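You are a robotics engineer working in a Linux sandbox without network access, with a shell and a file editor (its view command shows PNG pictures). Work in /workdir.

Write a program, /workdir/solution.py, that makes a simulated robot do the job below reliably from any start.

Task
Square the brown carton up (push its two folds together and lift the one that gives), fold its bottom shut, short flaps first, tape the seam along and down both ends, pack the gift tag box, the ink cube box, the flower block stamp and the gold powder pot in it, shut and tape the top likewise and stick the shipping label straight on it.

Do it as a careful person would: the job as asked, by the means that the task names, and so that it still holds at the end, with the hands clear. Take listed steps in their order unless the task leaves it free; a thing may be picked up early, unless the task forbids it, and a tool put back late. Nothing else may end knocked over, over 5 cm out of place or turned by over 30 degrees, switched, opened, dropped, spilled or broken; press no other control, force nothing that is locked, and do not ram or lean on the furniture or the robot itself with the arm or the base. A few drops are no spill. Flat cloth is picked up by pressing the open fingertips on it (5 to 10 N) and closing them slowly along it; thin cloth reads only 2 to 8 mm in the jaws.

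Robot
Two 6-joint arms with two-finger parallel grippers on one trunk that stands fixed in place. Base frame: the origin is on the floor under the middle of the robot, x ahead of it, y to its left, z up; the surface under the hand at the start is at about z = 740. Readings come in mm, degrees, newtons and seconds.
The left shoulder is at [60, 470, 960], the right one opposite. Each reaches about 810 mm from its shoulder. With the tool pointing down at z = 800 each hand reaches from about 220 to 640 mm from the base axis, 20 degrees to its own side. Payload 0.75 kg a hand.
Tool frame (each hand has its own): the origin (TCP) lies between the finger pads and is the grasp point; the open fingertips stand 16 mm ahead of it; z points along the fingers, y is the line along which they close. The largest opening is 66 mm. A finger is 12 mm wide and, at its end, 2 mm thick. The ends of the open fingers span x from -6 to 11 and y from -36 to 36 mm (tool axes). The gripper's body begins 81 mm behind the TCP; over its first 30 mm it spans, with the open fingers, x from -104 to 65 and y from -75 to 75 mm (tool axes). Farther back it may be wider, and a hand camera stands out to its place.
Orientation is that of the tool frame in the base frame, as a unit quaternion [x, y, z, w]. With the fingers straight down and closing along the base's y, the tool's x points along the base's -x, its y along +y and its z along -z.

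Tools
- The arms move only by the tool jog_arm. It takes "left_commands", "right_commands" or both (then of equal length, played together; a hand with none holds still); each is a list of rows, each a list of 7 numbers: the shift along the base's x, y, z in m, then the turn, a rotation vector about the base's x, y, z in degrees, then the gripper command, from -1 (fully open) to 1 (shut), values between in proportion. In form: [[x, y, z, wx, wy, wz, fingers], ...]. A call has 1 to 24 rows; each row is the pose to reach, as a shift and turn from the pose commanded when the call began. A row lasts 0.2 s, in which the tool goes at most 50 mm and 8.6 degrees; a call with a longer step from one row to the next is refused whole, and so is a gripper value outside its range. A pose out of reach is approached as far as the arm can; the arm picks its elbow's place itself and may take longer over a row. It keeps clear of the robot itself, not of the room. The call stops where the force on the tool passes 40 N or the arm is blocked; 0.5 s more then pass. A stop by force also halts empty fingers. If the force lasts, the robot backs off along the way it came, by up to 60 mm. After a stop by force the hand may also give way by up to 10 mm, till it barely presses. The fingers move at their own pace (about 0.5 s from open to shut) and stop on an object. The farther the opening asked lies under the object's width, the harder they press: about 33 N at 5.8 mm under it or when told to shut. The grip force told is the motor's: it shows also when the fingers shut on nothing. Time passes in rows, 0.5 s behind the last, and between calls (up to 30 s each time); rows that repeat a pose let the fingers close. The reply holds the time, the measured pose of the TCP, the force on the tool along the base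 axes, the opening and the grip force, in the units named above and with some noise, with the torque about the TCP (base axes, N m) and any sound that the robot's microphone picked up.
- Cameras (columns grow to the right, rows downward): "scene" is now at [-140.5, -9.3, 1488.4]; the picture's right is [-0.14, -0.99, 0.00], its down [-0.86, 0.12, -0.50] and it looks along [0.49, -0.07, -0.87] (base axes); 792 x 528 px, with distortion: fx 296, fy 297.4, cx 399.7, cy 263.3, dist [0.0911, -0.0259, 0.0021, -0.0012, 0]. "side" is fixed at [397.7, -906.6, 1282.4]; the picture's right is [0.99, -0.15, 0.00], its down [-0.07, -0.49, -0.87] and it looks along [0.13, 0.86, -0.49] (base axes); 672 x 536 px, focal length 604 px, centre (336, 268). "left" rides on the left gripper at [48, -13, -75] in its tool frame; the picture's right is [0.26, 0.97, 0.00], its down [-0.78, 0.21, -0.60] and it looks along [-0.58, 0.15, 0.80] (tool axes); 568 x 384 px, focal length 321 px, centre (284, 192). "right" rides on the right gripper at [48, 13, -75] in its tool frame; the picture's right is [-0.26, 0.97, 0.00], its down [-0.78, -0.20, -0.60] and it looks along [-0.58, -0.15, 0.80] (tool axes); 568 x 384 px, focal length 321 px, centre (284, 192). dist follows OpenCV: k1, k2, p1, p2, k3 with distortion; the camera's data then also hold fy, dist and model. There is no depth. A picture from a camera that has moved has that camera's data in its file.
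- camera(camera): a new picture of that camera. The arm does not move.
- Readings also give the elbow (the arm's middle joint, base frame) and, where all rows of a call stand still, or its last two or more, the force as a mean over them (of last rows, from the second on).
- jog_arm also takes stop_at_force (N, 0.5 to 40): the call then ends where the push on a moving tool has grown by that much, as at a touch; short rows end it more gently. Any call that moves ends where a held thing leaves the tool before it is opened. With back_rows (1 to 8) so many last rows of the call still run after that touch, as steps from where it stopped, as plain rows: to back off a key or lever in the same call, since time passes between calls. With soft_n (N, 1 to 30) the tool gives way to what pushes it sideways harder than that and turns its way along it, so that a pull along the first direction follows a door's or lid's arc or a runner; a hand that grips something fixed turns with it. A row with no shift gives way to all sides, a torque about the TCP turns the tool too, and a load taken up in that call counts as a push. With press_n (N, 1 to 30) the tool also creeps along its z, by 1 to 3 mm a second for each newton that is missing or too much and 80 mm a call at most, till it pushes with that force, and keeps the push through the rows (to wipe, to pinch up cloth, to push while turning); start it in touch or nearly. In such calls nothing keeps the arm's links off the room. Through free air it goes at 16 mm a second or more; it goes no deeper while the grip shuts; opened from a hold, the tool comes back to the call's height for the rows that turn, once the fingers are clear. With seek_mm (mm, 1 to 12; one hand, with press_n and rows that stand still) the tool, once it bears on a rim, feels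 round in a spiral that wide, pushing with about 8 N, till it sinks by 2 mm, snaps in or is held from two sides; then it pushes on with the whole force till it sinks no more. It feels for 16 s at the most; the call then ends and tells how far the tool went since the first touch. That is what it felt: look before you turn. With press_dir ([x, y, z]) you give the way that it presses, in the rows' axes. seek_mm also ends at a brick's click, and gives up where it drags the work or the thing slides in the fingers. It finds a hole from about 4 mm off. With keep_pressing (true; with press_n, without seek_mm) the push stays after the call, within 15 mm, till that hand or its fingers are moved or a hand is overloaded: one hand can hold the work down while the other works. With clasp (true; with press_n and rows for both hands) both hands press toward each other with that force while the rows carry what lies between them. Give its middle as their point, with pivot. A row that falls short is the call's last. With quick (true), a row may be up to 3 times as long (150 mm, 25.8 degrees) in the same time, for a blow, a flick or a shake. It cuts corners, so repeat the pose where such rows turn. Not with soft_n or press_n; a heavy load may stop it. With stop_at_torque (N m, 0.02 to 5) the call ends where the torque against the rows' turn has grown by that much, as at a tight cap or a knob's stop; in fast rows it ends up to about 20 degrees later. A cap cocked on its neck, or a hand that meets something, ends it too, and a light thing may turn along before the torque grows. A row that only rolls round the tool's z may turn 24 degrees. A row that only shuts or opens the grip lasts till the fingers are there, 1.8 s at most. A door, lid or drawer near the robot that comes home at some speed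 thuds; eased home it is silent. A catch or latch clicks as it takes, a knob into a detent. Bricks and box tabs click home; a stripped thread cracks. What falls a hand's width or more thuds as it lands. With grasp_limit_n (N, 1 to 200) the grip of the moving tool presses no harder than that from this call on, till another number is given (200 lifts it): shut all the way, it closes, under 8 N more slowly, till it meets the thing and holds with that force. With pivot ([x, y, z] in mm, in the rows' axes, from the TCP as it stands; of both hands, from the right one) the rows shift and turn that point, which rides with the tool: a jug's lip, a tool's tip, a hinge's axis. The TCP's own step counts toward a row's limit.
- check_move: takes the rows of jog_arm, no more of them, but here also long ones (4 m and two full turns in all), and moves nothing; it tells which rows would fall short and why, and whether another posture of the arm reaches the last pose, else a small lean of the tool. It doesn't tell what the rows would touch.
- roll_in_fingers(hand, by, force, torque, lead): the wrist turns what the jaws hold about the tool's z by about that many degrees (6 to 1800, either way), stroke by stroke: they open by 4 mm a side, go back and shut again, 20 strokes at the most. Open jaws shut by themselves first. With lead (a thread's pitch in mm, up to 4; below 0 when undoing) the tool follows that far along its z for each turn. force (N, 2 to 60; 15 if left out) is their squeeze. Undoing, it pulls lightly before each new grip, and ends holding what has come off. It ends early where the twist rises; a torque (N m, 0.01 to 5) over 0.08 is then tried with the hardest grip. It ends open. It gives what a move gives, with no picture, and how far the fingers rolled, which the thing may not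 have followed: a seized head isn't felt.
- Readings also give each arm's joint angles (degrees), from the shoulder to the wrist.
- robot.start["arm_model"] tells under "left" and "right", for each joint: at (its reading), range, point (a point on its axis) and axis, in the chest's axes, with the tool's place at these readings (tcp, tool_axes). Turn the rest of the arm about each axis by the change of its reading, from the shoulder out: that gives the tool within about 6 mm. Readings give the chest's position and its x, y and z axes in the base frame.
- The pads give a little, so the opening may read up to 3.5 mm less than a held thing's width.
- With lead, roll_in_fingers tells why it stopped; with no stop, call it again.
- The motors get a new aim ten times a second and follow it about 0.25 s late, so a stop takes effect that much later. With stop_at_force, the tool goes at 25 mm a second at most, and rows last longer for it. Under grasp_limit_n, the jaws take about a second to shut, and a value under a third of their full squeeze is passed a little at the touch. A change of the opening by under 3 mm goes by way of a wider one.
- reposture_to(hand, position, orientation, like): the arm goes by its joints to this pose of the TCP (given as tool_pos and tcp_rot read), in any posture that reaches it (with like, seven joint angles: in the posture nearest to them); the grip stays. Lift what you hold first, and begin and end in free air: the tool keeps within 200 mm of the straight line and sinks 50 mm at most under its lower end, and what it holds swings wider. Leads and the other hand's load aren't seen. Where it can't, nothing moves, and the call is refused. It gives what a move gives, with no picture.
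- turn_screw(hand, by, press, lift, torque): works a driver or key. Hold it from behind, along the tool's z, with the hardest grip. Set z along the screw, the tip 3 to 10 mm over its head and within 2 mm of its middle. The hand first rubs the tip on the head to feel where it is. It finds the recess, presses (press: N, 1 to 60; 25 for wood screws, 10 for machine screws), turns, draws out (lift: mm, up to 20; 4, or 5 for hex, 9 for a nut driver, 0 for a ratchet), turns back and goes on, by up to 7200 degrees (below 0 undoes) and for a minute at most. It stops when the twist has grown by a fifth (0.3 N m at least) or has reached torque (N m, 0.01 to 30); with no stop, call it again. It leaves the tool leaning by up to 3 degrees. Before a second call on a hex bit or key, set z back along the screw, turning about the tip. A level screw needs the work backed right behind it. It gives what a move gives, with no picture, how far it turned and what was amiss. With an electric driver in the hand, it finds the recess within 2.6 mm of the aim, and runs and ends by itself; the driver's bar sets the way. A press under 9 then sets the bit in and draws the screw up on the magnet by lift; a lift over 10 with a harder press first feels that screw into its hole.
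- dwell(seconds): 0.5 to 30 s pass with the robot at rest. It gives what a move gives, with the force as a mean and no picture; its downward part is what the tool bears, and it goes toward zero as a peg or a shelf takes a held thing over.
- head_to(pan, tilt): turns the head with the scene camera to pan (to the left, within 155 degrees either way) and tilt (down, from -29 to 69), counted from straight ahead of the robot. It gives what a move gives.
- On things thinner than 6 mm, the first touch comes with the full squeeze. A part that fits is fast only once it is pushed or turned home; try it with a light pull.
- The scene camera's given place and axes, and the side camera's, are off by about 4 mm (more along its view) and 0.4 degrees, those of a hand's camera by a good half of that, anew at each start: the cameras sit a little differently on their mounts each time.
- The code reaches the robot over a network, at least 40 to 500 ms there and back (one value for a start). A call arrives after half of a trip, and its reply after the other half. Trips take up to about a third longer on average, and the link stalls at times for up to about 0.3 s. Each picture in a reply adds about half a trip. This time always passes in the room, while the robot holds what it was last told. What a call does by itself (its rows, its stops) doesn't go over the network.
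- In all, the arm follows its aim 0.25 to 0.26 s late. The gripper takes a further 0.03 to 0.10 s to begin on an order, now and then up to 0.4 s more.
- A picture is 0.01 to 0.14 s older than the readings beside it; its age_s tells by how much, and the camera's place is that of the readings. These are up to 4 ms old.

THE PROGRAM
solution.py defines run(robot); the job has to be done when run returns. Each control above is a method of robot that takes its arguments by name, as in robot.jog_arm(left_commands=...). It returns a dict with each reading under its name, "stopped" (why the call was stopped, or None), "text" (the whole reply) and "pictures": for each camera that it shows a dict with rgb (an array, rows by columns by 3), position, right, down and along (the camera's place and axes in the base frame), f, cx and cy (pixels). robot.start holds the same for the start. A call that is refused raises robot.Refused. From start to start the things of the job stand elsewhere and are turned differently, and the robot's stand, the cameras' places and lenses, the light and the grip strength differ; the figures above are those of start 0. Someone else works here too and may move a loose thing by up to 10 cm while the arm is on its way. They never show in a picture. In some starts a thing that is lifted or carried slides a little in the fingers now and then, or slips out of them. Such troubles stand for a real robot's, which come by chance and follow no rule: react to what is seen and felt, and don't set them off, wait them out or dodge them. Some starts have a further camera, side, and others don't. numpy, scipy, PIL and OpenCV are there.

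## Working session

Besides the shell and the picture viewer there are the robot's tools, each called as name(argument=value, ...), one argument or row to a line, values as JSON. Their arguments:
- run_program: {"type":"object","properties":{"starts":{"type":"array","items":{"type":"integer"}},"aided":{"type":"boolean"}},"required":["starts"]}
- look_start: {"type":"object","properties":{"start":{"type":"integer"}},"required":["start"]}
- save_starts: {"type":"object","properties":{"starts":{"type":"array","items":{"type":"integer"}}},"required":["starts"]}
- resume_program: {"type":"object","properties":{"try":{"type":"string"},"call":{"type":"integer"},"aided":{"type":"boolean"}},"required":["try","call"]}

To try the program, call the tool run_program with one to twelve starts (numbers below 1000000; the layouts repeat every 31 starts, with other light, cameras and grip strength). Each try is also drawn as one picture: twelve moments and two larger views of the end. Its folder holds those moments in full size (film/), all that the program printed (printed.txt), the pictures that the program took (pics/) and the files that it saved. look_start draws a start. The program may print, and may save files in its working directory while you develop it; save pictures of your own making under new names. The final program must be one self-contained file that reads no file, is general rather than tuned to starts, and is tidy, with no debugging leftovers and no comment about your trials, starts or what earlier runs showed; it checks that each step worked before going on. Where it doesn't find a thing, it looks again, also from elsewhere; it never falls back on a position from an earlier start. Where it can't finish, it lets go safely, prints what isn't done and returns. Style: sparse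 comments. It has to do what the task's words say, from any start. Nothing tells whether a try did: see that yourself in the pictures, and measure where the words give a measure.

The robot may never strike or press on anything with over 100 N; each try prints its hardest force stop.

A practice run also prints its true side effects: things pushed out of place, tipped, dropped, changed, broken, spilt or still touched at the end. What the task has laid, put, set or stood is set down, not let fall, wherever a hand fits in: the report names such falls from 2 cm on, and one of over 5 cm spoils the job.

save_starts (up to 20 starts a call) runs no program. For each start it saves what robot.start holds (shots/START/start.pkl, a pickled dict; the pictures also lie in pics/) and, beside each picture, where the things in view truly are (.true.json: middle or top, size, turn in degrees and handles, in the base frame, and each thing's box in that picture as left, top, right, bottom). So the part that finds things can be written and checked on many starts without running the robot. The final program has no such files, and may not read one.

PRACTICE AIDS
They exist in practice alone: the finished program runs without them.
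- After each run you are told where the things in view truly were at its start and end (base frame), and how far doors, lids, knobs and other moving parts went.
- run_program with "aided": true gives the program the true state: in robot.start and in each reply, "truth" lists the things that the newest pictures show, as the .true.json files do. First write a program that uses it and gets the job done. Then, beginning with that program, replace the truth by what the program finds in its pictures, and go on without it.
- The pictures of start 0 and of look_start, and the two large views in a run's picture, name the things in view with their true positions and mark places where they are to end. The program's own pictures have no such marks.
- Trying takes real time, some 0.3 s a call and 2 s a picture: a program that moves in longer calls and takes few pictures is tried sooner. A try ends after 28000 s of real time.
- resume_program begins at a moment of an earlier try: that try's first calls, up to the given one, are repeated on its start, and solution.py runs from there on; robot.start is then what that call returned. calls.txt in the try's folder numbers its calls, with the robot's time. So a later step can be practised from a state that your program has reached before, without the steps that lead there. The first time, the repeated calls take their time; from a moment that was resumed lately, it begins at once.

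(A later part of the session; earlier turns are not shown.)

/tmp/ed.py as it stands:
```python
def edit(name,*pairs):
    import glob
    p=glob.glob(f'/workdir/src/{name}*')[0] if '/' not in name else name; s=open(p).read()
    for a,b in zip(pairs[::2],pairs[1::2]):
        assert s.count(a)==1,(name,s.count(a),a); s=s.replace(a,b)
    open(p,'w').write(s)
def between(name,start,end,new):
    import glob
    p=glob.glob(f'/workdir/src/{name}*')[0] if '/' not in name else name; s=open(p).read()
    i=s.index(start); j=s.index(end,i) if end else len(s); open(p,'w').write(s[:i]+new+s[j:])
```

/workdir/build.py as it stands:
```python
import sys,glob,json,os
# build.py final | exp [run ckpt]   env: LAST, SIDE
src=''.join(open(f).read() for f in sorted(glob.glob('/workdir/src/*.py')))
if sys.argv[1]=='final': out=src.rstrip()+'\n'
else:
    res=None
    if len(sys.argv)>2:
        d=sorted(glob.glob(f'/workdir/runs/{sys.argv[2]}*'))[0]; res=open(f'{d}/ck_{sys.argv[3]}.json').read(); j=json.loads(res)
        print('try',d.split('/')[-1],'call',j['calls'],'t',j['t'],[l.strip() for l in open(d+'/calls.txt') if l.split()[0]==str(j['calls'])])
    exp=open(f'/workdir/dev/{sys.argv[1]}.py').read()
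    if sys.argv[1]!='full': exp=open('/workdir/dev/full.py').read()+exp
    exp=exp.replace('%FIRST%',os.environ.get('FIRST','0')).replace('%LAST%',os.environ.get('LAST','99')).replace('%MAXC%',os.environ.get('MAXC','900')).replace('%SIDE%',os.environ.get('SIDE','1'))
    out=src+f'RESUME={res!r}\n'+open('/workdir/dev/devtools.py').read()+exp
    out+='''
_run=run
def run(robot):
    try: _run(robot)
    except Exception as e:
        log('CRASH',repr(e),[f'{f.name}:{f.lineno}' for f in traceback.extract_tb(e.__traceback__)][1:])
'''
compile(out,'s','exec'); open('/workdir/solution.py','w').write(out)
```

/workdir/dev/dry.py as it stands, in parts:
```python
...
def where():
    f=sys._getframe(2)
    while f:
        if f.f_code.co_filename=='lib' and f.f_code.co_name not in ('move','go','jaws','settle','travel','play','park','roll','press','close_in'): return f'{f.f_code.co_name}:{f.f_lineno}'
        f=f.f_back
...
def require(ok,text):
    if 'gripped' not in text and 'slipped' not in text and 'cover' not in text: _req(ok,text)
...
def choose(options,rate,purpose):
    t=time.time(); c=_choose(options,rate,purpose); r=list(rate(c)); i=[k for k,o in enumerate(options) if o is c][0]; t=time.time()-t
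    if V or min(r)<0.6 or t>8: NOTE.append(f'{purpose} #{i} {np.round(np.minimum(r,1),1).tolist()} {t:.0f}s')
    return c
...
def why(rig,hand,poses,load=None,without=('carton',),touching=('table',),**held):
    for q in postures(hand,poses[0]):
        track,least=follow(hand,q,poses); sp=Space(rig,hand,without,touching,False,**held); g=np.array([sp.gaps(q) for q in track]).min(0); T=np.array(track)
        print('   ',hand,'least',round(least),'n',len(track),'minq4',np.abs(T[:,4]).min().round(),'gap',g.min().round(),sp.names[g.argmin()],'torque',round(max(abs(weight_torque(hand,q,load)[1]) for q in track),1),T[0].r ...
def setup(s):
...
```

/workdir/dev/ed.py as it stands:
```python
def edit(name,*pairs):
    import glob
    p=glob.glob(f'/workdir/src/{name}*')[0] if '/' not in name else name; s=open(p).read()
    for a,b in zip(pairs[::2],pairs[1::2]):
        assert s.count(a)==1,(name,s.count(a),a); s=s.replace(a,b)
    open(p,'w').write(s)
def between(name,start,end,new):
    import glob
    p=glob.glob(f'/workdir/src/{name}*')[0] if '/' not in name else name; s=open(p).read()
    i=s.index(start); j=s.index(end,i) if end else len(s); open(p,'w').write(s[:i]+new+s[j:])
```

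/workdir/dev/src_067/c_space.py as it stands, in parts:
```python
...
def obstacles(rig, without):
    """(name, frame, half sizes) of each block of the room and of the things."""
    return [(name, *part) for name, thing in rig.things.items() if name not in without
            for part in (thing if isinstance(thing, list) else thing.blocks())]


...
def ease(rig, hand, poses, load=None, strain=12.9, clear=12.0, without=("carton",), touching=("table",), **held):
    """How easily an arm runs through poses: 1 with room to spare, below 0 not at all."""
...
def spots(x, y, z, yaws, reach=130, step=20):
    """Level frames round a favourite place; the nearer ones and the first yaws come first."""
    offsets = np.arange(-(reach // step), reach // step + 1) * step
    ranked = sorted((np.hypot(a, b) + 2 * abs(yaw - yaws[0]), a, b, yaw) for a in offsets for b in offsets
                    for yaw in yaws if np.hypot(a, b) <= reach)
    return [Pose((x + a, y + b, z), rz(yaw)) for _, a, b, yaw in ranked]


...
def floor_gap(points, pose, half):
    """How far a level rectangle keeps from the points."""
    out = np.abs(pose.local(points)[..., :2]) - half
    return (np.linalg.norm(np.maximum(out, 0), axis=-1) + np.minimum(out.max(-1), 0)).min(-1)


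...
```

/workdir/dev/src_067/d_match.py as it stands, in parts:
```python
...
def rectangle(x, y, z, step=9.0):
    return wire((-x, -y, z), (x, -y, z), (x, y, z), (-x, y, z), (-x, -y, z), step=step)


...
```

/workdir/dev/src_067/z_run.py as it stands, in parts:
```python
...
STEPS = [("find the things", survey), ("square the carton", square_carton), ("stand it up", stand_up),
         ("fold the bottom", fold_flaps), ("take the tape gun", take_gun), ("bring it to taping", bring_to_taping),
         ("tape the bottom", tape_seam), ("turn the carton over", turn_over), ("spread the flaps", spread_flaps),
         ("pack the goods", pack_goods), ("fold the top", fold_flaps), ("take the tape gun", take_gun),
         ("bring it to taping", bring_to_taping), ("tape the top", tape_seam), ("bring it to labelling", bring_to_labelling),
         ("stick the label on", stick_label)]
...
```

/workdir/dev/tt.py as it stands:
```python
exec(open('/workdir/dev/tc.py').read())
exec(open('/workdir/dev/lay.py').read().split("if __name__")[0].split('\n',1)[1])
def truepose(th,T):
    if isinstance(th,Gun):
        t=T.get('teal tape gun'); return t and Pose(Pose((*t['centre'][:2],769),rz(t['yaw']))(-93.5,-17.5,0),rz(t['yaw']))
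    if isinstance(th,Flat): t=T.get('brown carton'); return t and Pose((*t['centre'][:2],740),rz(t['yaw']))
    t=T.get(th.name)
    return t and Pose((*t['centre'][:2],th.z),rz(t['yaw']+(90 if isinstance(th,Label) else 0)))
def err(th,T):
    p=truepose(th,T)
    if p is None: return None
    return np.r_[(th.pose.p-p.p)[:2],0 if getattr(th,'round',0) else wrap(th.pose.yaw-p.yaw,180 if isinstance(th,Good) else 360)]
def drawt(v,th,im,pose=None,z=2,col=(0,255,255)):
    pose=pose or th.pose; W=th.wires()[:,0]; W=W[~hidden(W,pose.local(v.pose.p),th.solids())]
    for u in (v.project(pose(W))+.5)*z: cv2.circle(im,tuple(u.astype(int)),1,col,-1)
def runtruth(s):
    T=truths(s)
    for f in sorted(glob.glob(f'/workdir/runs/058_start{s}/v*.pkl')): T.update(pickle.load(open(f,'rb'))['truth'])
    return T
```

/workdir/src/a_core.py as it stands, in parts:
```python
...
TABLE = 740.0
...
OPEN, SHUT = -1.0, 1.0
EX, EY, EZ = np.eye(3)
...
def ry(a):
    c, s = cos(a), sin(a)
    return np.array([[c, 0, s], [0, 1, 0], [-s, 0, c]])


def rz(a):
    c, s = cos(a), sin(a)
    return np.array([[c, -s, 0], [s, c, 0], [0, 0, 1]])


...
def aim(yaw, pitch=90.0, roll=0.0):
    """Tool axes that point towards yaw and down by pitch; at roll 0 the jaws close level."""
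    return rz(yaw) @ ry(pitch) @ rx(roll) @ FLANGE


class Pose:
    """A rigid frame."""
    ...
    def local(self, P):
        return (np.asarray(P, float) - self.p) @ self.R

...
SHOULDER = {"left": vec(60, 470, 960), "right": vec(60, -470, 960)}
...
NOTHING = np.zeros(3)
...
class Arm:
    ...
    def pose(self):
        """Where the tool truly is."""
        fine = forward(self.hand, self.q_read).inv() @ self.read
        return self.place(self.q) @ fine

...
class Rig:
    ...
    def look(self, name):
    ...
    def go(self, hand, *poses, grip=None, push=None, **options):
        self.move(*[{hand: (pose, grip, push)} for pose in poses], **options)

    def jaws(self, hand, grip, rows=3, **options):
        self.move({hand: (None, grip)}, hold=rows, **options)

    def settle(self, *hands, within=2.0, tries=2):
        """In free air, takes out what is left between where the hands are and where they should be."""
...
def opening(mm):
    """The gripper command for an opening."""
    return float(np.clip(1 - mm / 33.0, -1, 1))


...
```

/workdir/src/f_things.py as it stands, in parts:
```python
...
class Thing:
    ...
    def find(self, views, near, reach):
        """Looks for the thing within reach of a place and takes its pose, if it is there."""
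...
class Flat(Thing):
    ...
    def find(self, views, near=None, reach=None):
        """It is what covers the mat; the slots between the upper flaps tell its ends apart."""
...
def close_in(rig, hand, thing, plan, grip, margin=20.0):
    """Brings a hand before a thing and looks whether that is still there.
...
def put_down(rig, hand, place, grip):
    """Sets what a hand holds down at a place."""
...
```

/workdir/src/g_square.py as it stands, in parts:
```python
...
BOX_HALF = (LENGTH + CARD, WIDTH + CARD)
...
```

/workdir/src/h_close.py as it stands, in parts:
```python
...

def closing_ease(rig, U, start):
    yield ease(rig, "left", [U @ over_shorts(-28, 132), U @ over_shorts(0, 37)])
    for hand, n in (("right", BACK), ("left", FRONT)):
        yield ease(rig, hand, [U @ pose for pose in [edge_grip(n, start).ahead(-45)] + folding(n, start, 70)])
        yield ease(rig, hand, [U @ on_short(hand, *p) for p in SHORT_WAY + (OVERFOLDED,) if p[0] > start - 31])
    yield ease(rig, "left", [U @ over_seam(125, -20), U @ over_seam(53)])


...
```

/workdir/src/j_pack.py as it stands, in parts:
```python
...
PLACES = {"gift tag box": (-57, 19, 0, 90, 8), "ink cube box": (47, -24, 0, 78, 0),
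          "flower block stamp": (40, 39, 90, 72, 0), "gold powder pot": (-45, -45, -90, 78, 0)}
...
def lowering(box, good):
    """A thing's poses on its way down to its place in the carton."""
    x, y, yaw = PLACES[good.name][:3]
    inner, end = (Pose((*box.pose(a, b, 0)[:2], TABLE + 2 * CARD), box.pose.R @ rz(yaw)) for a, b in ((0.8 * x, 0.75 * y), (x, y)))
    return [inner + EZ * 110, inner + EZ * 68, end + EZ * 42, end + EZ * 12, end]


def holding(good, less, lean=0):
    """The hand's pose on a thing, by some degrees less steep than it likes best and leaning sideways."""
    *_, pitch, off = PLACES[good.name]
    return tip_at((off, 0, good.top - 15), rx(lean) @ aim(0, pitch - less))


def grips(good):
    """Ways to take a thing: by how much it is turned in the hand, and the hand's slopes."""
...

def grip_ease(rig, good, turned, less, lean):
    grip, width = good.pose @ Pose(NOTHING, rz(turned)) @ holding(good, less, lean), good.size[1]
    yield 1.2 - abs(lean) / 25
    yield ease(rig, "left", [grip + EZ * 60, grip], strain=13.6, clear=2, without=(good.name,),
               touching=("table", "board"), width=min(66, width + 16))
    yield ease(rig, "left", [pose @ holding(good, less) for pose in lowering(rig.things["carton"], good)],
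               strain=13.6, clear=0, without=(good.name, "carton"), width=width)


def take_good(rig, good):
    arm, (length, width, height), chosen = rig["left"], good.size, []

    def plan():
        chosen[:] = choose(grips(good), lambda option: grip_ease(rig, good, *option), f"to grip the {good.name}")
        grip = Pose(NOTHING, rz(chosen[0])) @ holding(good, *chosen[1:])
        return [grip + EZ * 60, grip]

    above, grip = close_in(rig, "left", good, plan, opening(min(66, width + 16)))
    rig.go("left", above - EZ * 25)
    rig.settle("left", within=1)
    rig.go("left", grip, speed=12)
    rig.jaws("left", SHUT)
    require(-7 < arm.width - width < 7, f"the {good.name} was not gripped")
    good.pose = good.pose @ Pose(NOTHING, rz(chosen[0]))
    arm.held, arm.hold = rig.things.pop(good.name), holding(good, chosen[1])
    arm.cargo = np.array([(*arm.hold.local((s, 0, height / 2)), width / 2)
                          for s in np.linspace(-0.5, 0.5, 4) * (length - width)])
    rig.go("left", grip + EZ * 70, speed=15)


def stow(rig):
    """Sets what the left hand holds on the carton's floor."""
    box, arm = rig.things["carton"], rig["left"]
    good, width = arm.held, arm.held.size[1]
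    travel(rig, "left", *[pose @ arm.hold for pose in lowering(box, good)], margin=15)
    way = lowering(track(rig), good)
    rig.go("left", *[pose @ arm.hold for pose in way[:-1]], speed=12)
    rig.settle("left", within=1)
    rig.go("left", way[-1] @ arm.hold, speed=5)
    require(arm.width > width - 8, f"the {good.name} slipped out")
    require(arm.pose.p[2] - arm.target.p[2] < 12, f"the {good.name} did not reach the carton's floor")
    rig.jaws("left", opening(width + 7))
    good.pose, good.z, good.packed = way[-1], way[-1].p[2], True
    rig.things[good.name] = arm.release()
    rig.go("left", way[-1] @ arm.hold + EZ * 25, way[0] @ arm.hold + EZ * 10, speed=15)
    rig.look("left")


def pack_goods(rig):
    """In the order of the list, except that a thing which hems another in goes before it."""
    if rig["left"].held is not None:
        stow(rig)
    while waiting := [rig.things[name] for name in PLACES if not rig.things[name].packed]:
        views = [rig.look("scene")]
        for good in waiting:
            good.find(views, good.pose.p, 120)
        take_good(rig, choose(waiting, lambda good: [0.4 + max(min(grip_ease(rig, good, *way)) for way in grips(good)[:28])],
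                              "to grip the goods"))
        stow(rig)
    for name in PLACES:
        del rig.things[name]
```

```bash
cd /workdir/dev; cat > d3.py <<'EOF'
import sys
src=open('/workdir/dev/dry.py').read().split('for s in starts:')[0]; exec(src)
rig=setup(7)
try:
    for name,step in STEPS[1:]: step(rig)
except Failed as e:
    box=rig.things['carton']; print(box.pose.p,box.pose.yaw)
    for n in PLACES:
        g=rig.things[n]; print(n,g.packed,g.pose.p,round(g.pose.yaw),np.linalg.norm((g.pose.p-SHOULDER['left'])[:2]).round())
        if not g.packed:
            for w in grips(g)[::1 if not g.round else 3]: print('  ',np.round(w),np.round(list(grip_ease(rig,g,*w)),1))
rig=setup(8)
try:
    for name,step in STEPS[1:]: step(rig)
except Failed as e:
    box=rig.things['carton']; gun=rig.things['tape gun']; print(box.pose.p,box.pose.yaw,gun.pose.p,gun.pose.yaw)
    for lean in (45,30):
        h=gun.pose@Pose((57, 0, -1), ry(-lean) @ aim(180)); why(rig,'right',[h+EZ*60,h],without=(gun.name,),width=44)
EOF
python3 d3.py
```

```text
[365. -25. 787.] -100.0
gift tag box True [393.6  27.8 747. ] -100 554.0
ink cube box True [333.2 -67.1 747. ] -100 603.0
flower block stamp True [396.5 -71.2 747. ] -10 637.0
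gold powder pot False [735. 324. 748.] -96 691.0
   [84.  0.  0.] [ 1.2 -1.   1.6]
   [144.   0.   0.] [ 1.2 -1.   1.6]
   [-6.  0.  0.] [ 1.2 -1.   1.6]
   [54.  8.  0.] [ 1.2 -1.   1.1]
   [174.   8.   0.] [ 1.2 -1.   1.1]
   [114.   0.   8.] [ 0.9 -1.   1.6]
   [24.  0.  8.] [ 0.9 -1.   1.6]
   [84.  0. -8.] [ 0.9 -1.   1.6]
   [144.   0.  -8.] [ 0.9 -1.   1.6]
   [-6.  0. -8.] [ 0.9 -1.   1.6]
   [54.  8.  8.] [ 0.9 -1.   1.1]
   [174.   8.   8.] [ 0.9 -1.   1.1]
   [114.   8.  -8.] [ 0.9 -1.   1.1]
   [24.  8. -8.] [ 0.9 -1.   1.1]
   [84. 16.  0.] [ 1.2  0.3 -1. ]
   [144.  16.   0.] [ 1.2 -1.  -1. ]
   [-6. 16.  0.] [ 1.2 -1.  -1. ]
   [54. 24.  0.] [ 1.2  0.4 -1. ]
   [174.  24.   0.] [ 1.2 -1.  -1. ]
   [114.   8.  16.] [ 0.6 -1.   1.1]
   [24.  8. 16.] [ 0.6 -1.   1.1]
   [ 84.   8. -16.] [ 0.6 -1.   1.1]
   [144.   8. -16.] [ 0.6 -1.   1.1]
   [ -6.   8. -16.] [ 0.6 -1.   1.1]
[345.  -5. 787.] -100.0 [ 338.5 -146.9  769. ] -4.0
    right least 32 n 5 minq4 40.0 gap -18.0 carton torque 7.9 [ 59.  27. 113. -72.  42. -59.] [ 59.  36. 112. -81.  40. -47.]
    right least 32 n 5 minq4 40.0 gap -18.0 carton torque 7.9 [ 59.  27. 113. 108. -42. 121.] [ 59.  36. 112.  99. -40. 133.]
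    right least 32 n 5 minq4 33.0 gap -13.0 carton torque 8.0 [ 54.  25. 107. -43.  38. -89.] [ 54.  34. 108. -52.  33. -78.]
    right least 32 n 5 minq4 33.0 gap -13.0 carton torque 8.0 [ 54.  25. 107. 137. -38.  91.] [ 54.  34. 108. 128. -33. 102.]
```

```bash
cd /workdir/dev; python3 - <<'EOF'
from ed import *
edit('h_','''def closing_ease(rig, U, start):
''','''def closing_ease(rig, U, start):
    over_handle = rig.things["tape gun"].pose(rectangle(55, 77, 0)[:, 0] - EX * 15)
    yield (floor_gap(over_handle, U, BOX_HALF) + 5) / 15
''')
between('j_','def grip_ease','def stow','''def grip_ease(rig, good, way, stowing=True):
    turned, less, lean = way
    grip, width = good.pose @ Pose(NOTHING, rz(turned)) @ holding(good, less, lean), good.size[1]
    yield 1.2 - abs(lean) / 25
    yield ease(rig, "left", [grip + EZ * 60, grip], strain=13.8, clear=2, without=(good.name,),
               touching=("table", "board"), width=min(66, width + 16))
    if stowing:
        yield ease(rig, "left", [pose @ holding(good, less) for pose in lowering(rig.things["carton"], good)],
                   strain=13.6, clear=0, without=(good.name, "carton"), width=width)


def take_good(rig, good, stowing=True):
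    arm, (length, width, height), chosen = rig["left"], good.size, []

    def plan():
        chosen[:] = choose(grips(good), lambda way: grip_ease(rig, good, way, stowing), f"to grip the {good.name}")
        grip = Pose(NOTHING, rz(chosen[0])) @ holding(good, *chosen[1:])
        return [grip + EZ * 60, grip]

    above, grip = close_in(rig, "left", good, plan, opening(min(66, width + 16)))
    rig.go("left", above - EZ * 25)
    rig.settle("left", within=1)
    rig.go("left", grip, speed=12)
    rig.jaws("left", SHUT)
    require(abs(arm.width - width) < 7, f"the {good.name} was not gripped")
    good.pose = good.origin = good.pose @ Pose(NOTHING, rz(chosen[0]))
    arm.held, arm.hold = rig.things.pop(good.name), holding(good, chosen[1])
    arm.cargo = np.array([(*arm.hold.local((s, 0, height / 2)), width / 2)
                          for s in np.linspace(-0.5, 0.5, 4) * (length - width)])
    rig.go("left", grip + EZ * 70, speed=15)


def fetch(rig, good):
    """Moves a thing that no single hold can both take and stow to a free place on the table."""
    take_good(rig, good, False)
    arm, half = rig["left"], good.size[:2] / 2
    feet = np.concatenate([pose(rectangle(*size[:2], 0, 12)[:, 0]) for _, pose, size in obstacles(rig, ("table",))])

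    def rate(place):
        yield floor_gap(feet, place, half) / 45
        yield ease(rig, "left", [place @ arm.hold + EZ * 80, place @ arm.hold], without=())

    place = choose(spots(480, 250, TABLE, (-30, -60, 0), 240, 30), rate, f"to set the {good.name} down")
    put_down(rig, "left", place, opening(min(66, good.size[1] + 16)))
    good.z = TABLE


''')
between('j_','''        take_good(rig, choose(waiting''','''    for name in PLACES:
        del''','''        for good in waiting:
            good.ease = max(min(grip_ease(rig, good, way)) for way in grips(good)[:28])
            if good.ease > 0.55:
                break
        good = max(waiting[:waiting.index(good) + 1], key=lambda good: good.ease)
        if good.ease < 0.2 and good.z > TABLE:
            fetch(rig, good)
        take_good(rig, good)
        stow(rig)
''')
edit('j_','good.pose = good.origin = good.pose','good.pose = good.pose')
between('j_','def pack_goods',None,'''def next_good(rig, waiting):
    """The first that is easy to pack, else the easiest; and whether one hold does for taking and stowing it."""
    rated = []
    for good in waiting:
        rated.append((max(min(grip_ease(rig, good, way)) for way in grips(good)[:28]), good))
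        if rated[-1][0] > 0.55:
            break
    rating, good = max(rated, key=lambda pair: pair[0])
    return good, rating > 0.2


def pack_goods(rig):
    if rig["left"].held is not None:
        stow(rig)
    while waiting := [rig.things[name] for name in PLACES if not rig.things[name].packed]:
        views = [rig.look("scene")]
        for good in waiting:
            good.find(views, good.pose.p, 120)
        good, directly = next_good(rig, waiting)
        if not directly:
            fetch(rig, good)
        take_good(rig, good)
        stow(rig)
    for name in PLACES:
        del rig.things[name]


''')
edit('/workdir/dev/dry.py',"'roll','press','close_in')","'roll','press','close_in','put_down')")
EOF
cd ..; (timeout 560 python3 dev/dry.py 7 8 15 16 17 18 19 20 21 > v/d1.txt 2>&1 & timeout 560 python3 dev/dry.py 22 23 24 25 26 27 28 29 30 > v/d2.txt 2>&1; wait); cat v/d1.txt v/d2.txt | grep -v 'to clasp the carton #3 .1.0, 0.5'| cut -c1-170
```

```text
7 mat [508. -32.] F [506.2  83.3] -109 [392, 3153] 18s
    to move the carton #263 [1.0, 1.0, 1.0, 1.0, 1.0, 1.0, 0.8, 1.0, 1.0, 1.0]
    to grip the flower block stamp #16 [0.6, 1.0, 0.6]
8 mat [444. 116.] F [437. 188.] -83 [385, 3147] 15s
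    to square the carton #25 [1.0, 1.0, 1.0, 0.7, 0.6, 1.0, 1.0, 1.0]
    to move the carton #17 [0.5, 1.0, 0.6, 1.0, 1.0, 0.7, 0.5, 1.0, 1.0, 1.0]
    to grip the ink cube box #16 [0.6, 0.4, 1.0]
15 mat [500.  24.] F [468. 118.] -86 [371, 3031] 21s
    to move the carton #263 [1.0, 1.0, 1.0, 1.0, 1.0, 1.0, 0.8, 1.0, 1.0, 1.0]
16 mat [500.  12.] F [503. 143.] -108 [386, 3201] 22s
    to move the carton #51 [1.0, 1.0, 1.0, 1.0, 0.8, 1.0, 0.9, 1.0, 1.0, 1.0]
17 mat [396.  60.] F [351. 160.] -79 [381, 3119] 31s
    to move the carton #15 [0.7, 1.0, 1.0, 1.0, 1.0, 1.0, 0.7, 1.0, 1.0, 1.0]
18 mat [512. -40.] F [476.  60.] -84 [380, 3122] 15s
    to square the carton #8 [0.7, 0.8, 1.0, 0.5, 0.9, 1.0, 1.0, 1.0]
    lift_fold:1645 l:room -0
19 mat [460. 116.] F [506.1 222.9] -101 [393, 3223] 15s
    to square the carton #25 [1.0, 1.0, 1.0, 0.7, 0.6, 1.0, 1.0, 1.0]
    to move the carton #53 [0.9, 1.0, 0.4, 1.0, 1.0, 1.0, 0.5, 1.0, 1.0, 1.0]
20 mat [496.  68.] F [496. 186.] -115 [389, 3177] 28s
    to move the carton #3 [1.0, 1.0, 0.8, 1.0, 1.0, 1.0, 0.6, 1.0, 1.0, 1.0]
21 mat [448. 112.] F [400. 215.] -108 [383, 3153] 20s
    to move the carton #17 [0.7, 1.0, 0.6, 1.0, 1.0, 0.5, 0.5, 1.0, 1.0, 1.0]
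22 mat [448.  12.] F [440. 125.] -90 [385, 3198] 16s
    to move the carton #263 [1.0, 1.0, 1.0, 1.0, 1.0, 1.0, 0.8, 1.0, 1.0, 1.0]
23 mat [396.  68.] F [427. 197.] -90 [386, 3146] 17s
    to take the label #17 [0.2]
    stick_label:2301 r:room -2
    stick_label:2303 r:room -2
24 mat [496. -32.] F [476.  99.] -102 [382, 3106] 20s
    to move the carton #263 [1.0, 1.0, 1.0, 1.0, 1.0, 1.0, 0.8, 1.0, 1.0, 1.0]
25 mat [448.  64.] F [386. 119.] -25 [397, 3260] 34s
    to stand the carton up #1 [1.0, 0.9, 1.0, 1.0, 1.0, 1.0, 1.0, 1.0, 1.0]
    to move the carton #3 [1.0, 1.0, 0.8, 1.0, 1.0, 1.0, 0.6, 1.0, 1.0, 1.0]
26 mat [400. -24.] F [312.5  56.9] -16 [395, 3273] 22s
    to move the carton #263 [1.0, 1.0, 1.0, 1.0, 1.0, 1.0, 0.8, 1.0, 1.0, 1.0]
27 mat [512. 120.] F [447. 225.] -81 [382, 3130] 13s
    to square the carton #25 [0.5, 1.0, 1.0, 0.7, 0.5, 1.0, 1.0, 1.0]
    to move the carton #17 [0.6, 1.0, 0.6, 1.0, 1.0, 1.0, 0.5, 1.0, 1.0, 1.0]
28 mat [452.  64.] F [443. 176.] -101 [389, 3245] 23s
29 mat [500. -36.] F [487.  61.] -85 [364, 2954] 18s
    to move the carton #263 [1.0, 1.0, 1.0, 1.0, 1.0, 1.0, 0.8, 1.0, 1.0, 1.0]
30 mat [440. 116.] F [550. 157.] 178 [399, 3329] 25s
    to move the carton #3 [0.6, 1.0, 0.8, 1.0, 1.0, 0.7, 0.6, 1.0, 1.0, 1.0]
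```

```bash
cd /workdir; MAXC=760 python3 build.py full
```

```text
(no output)
```

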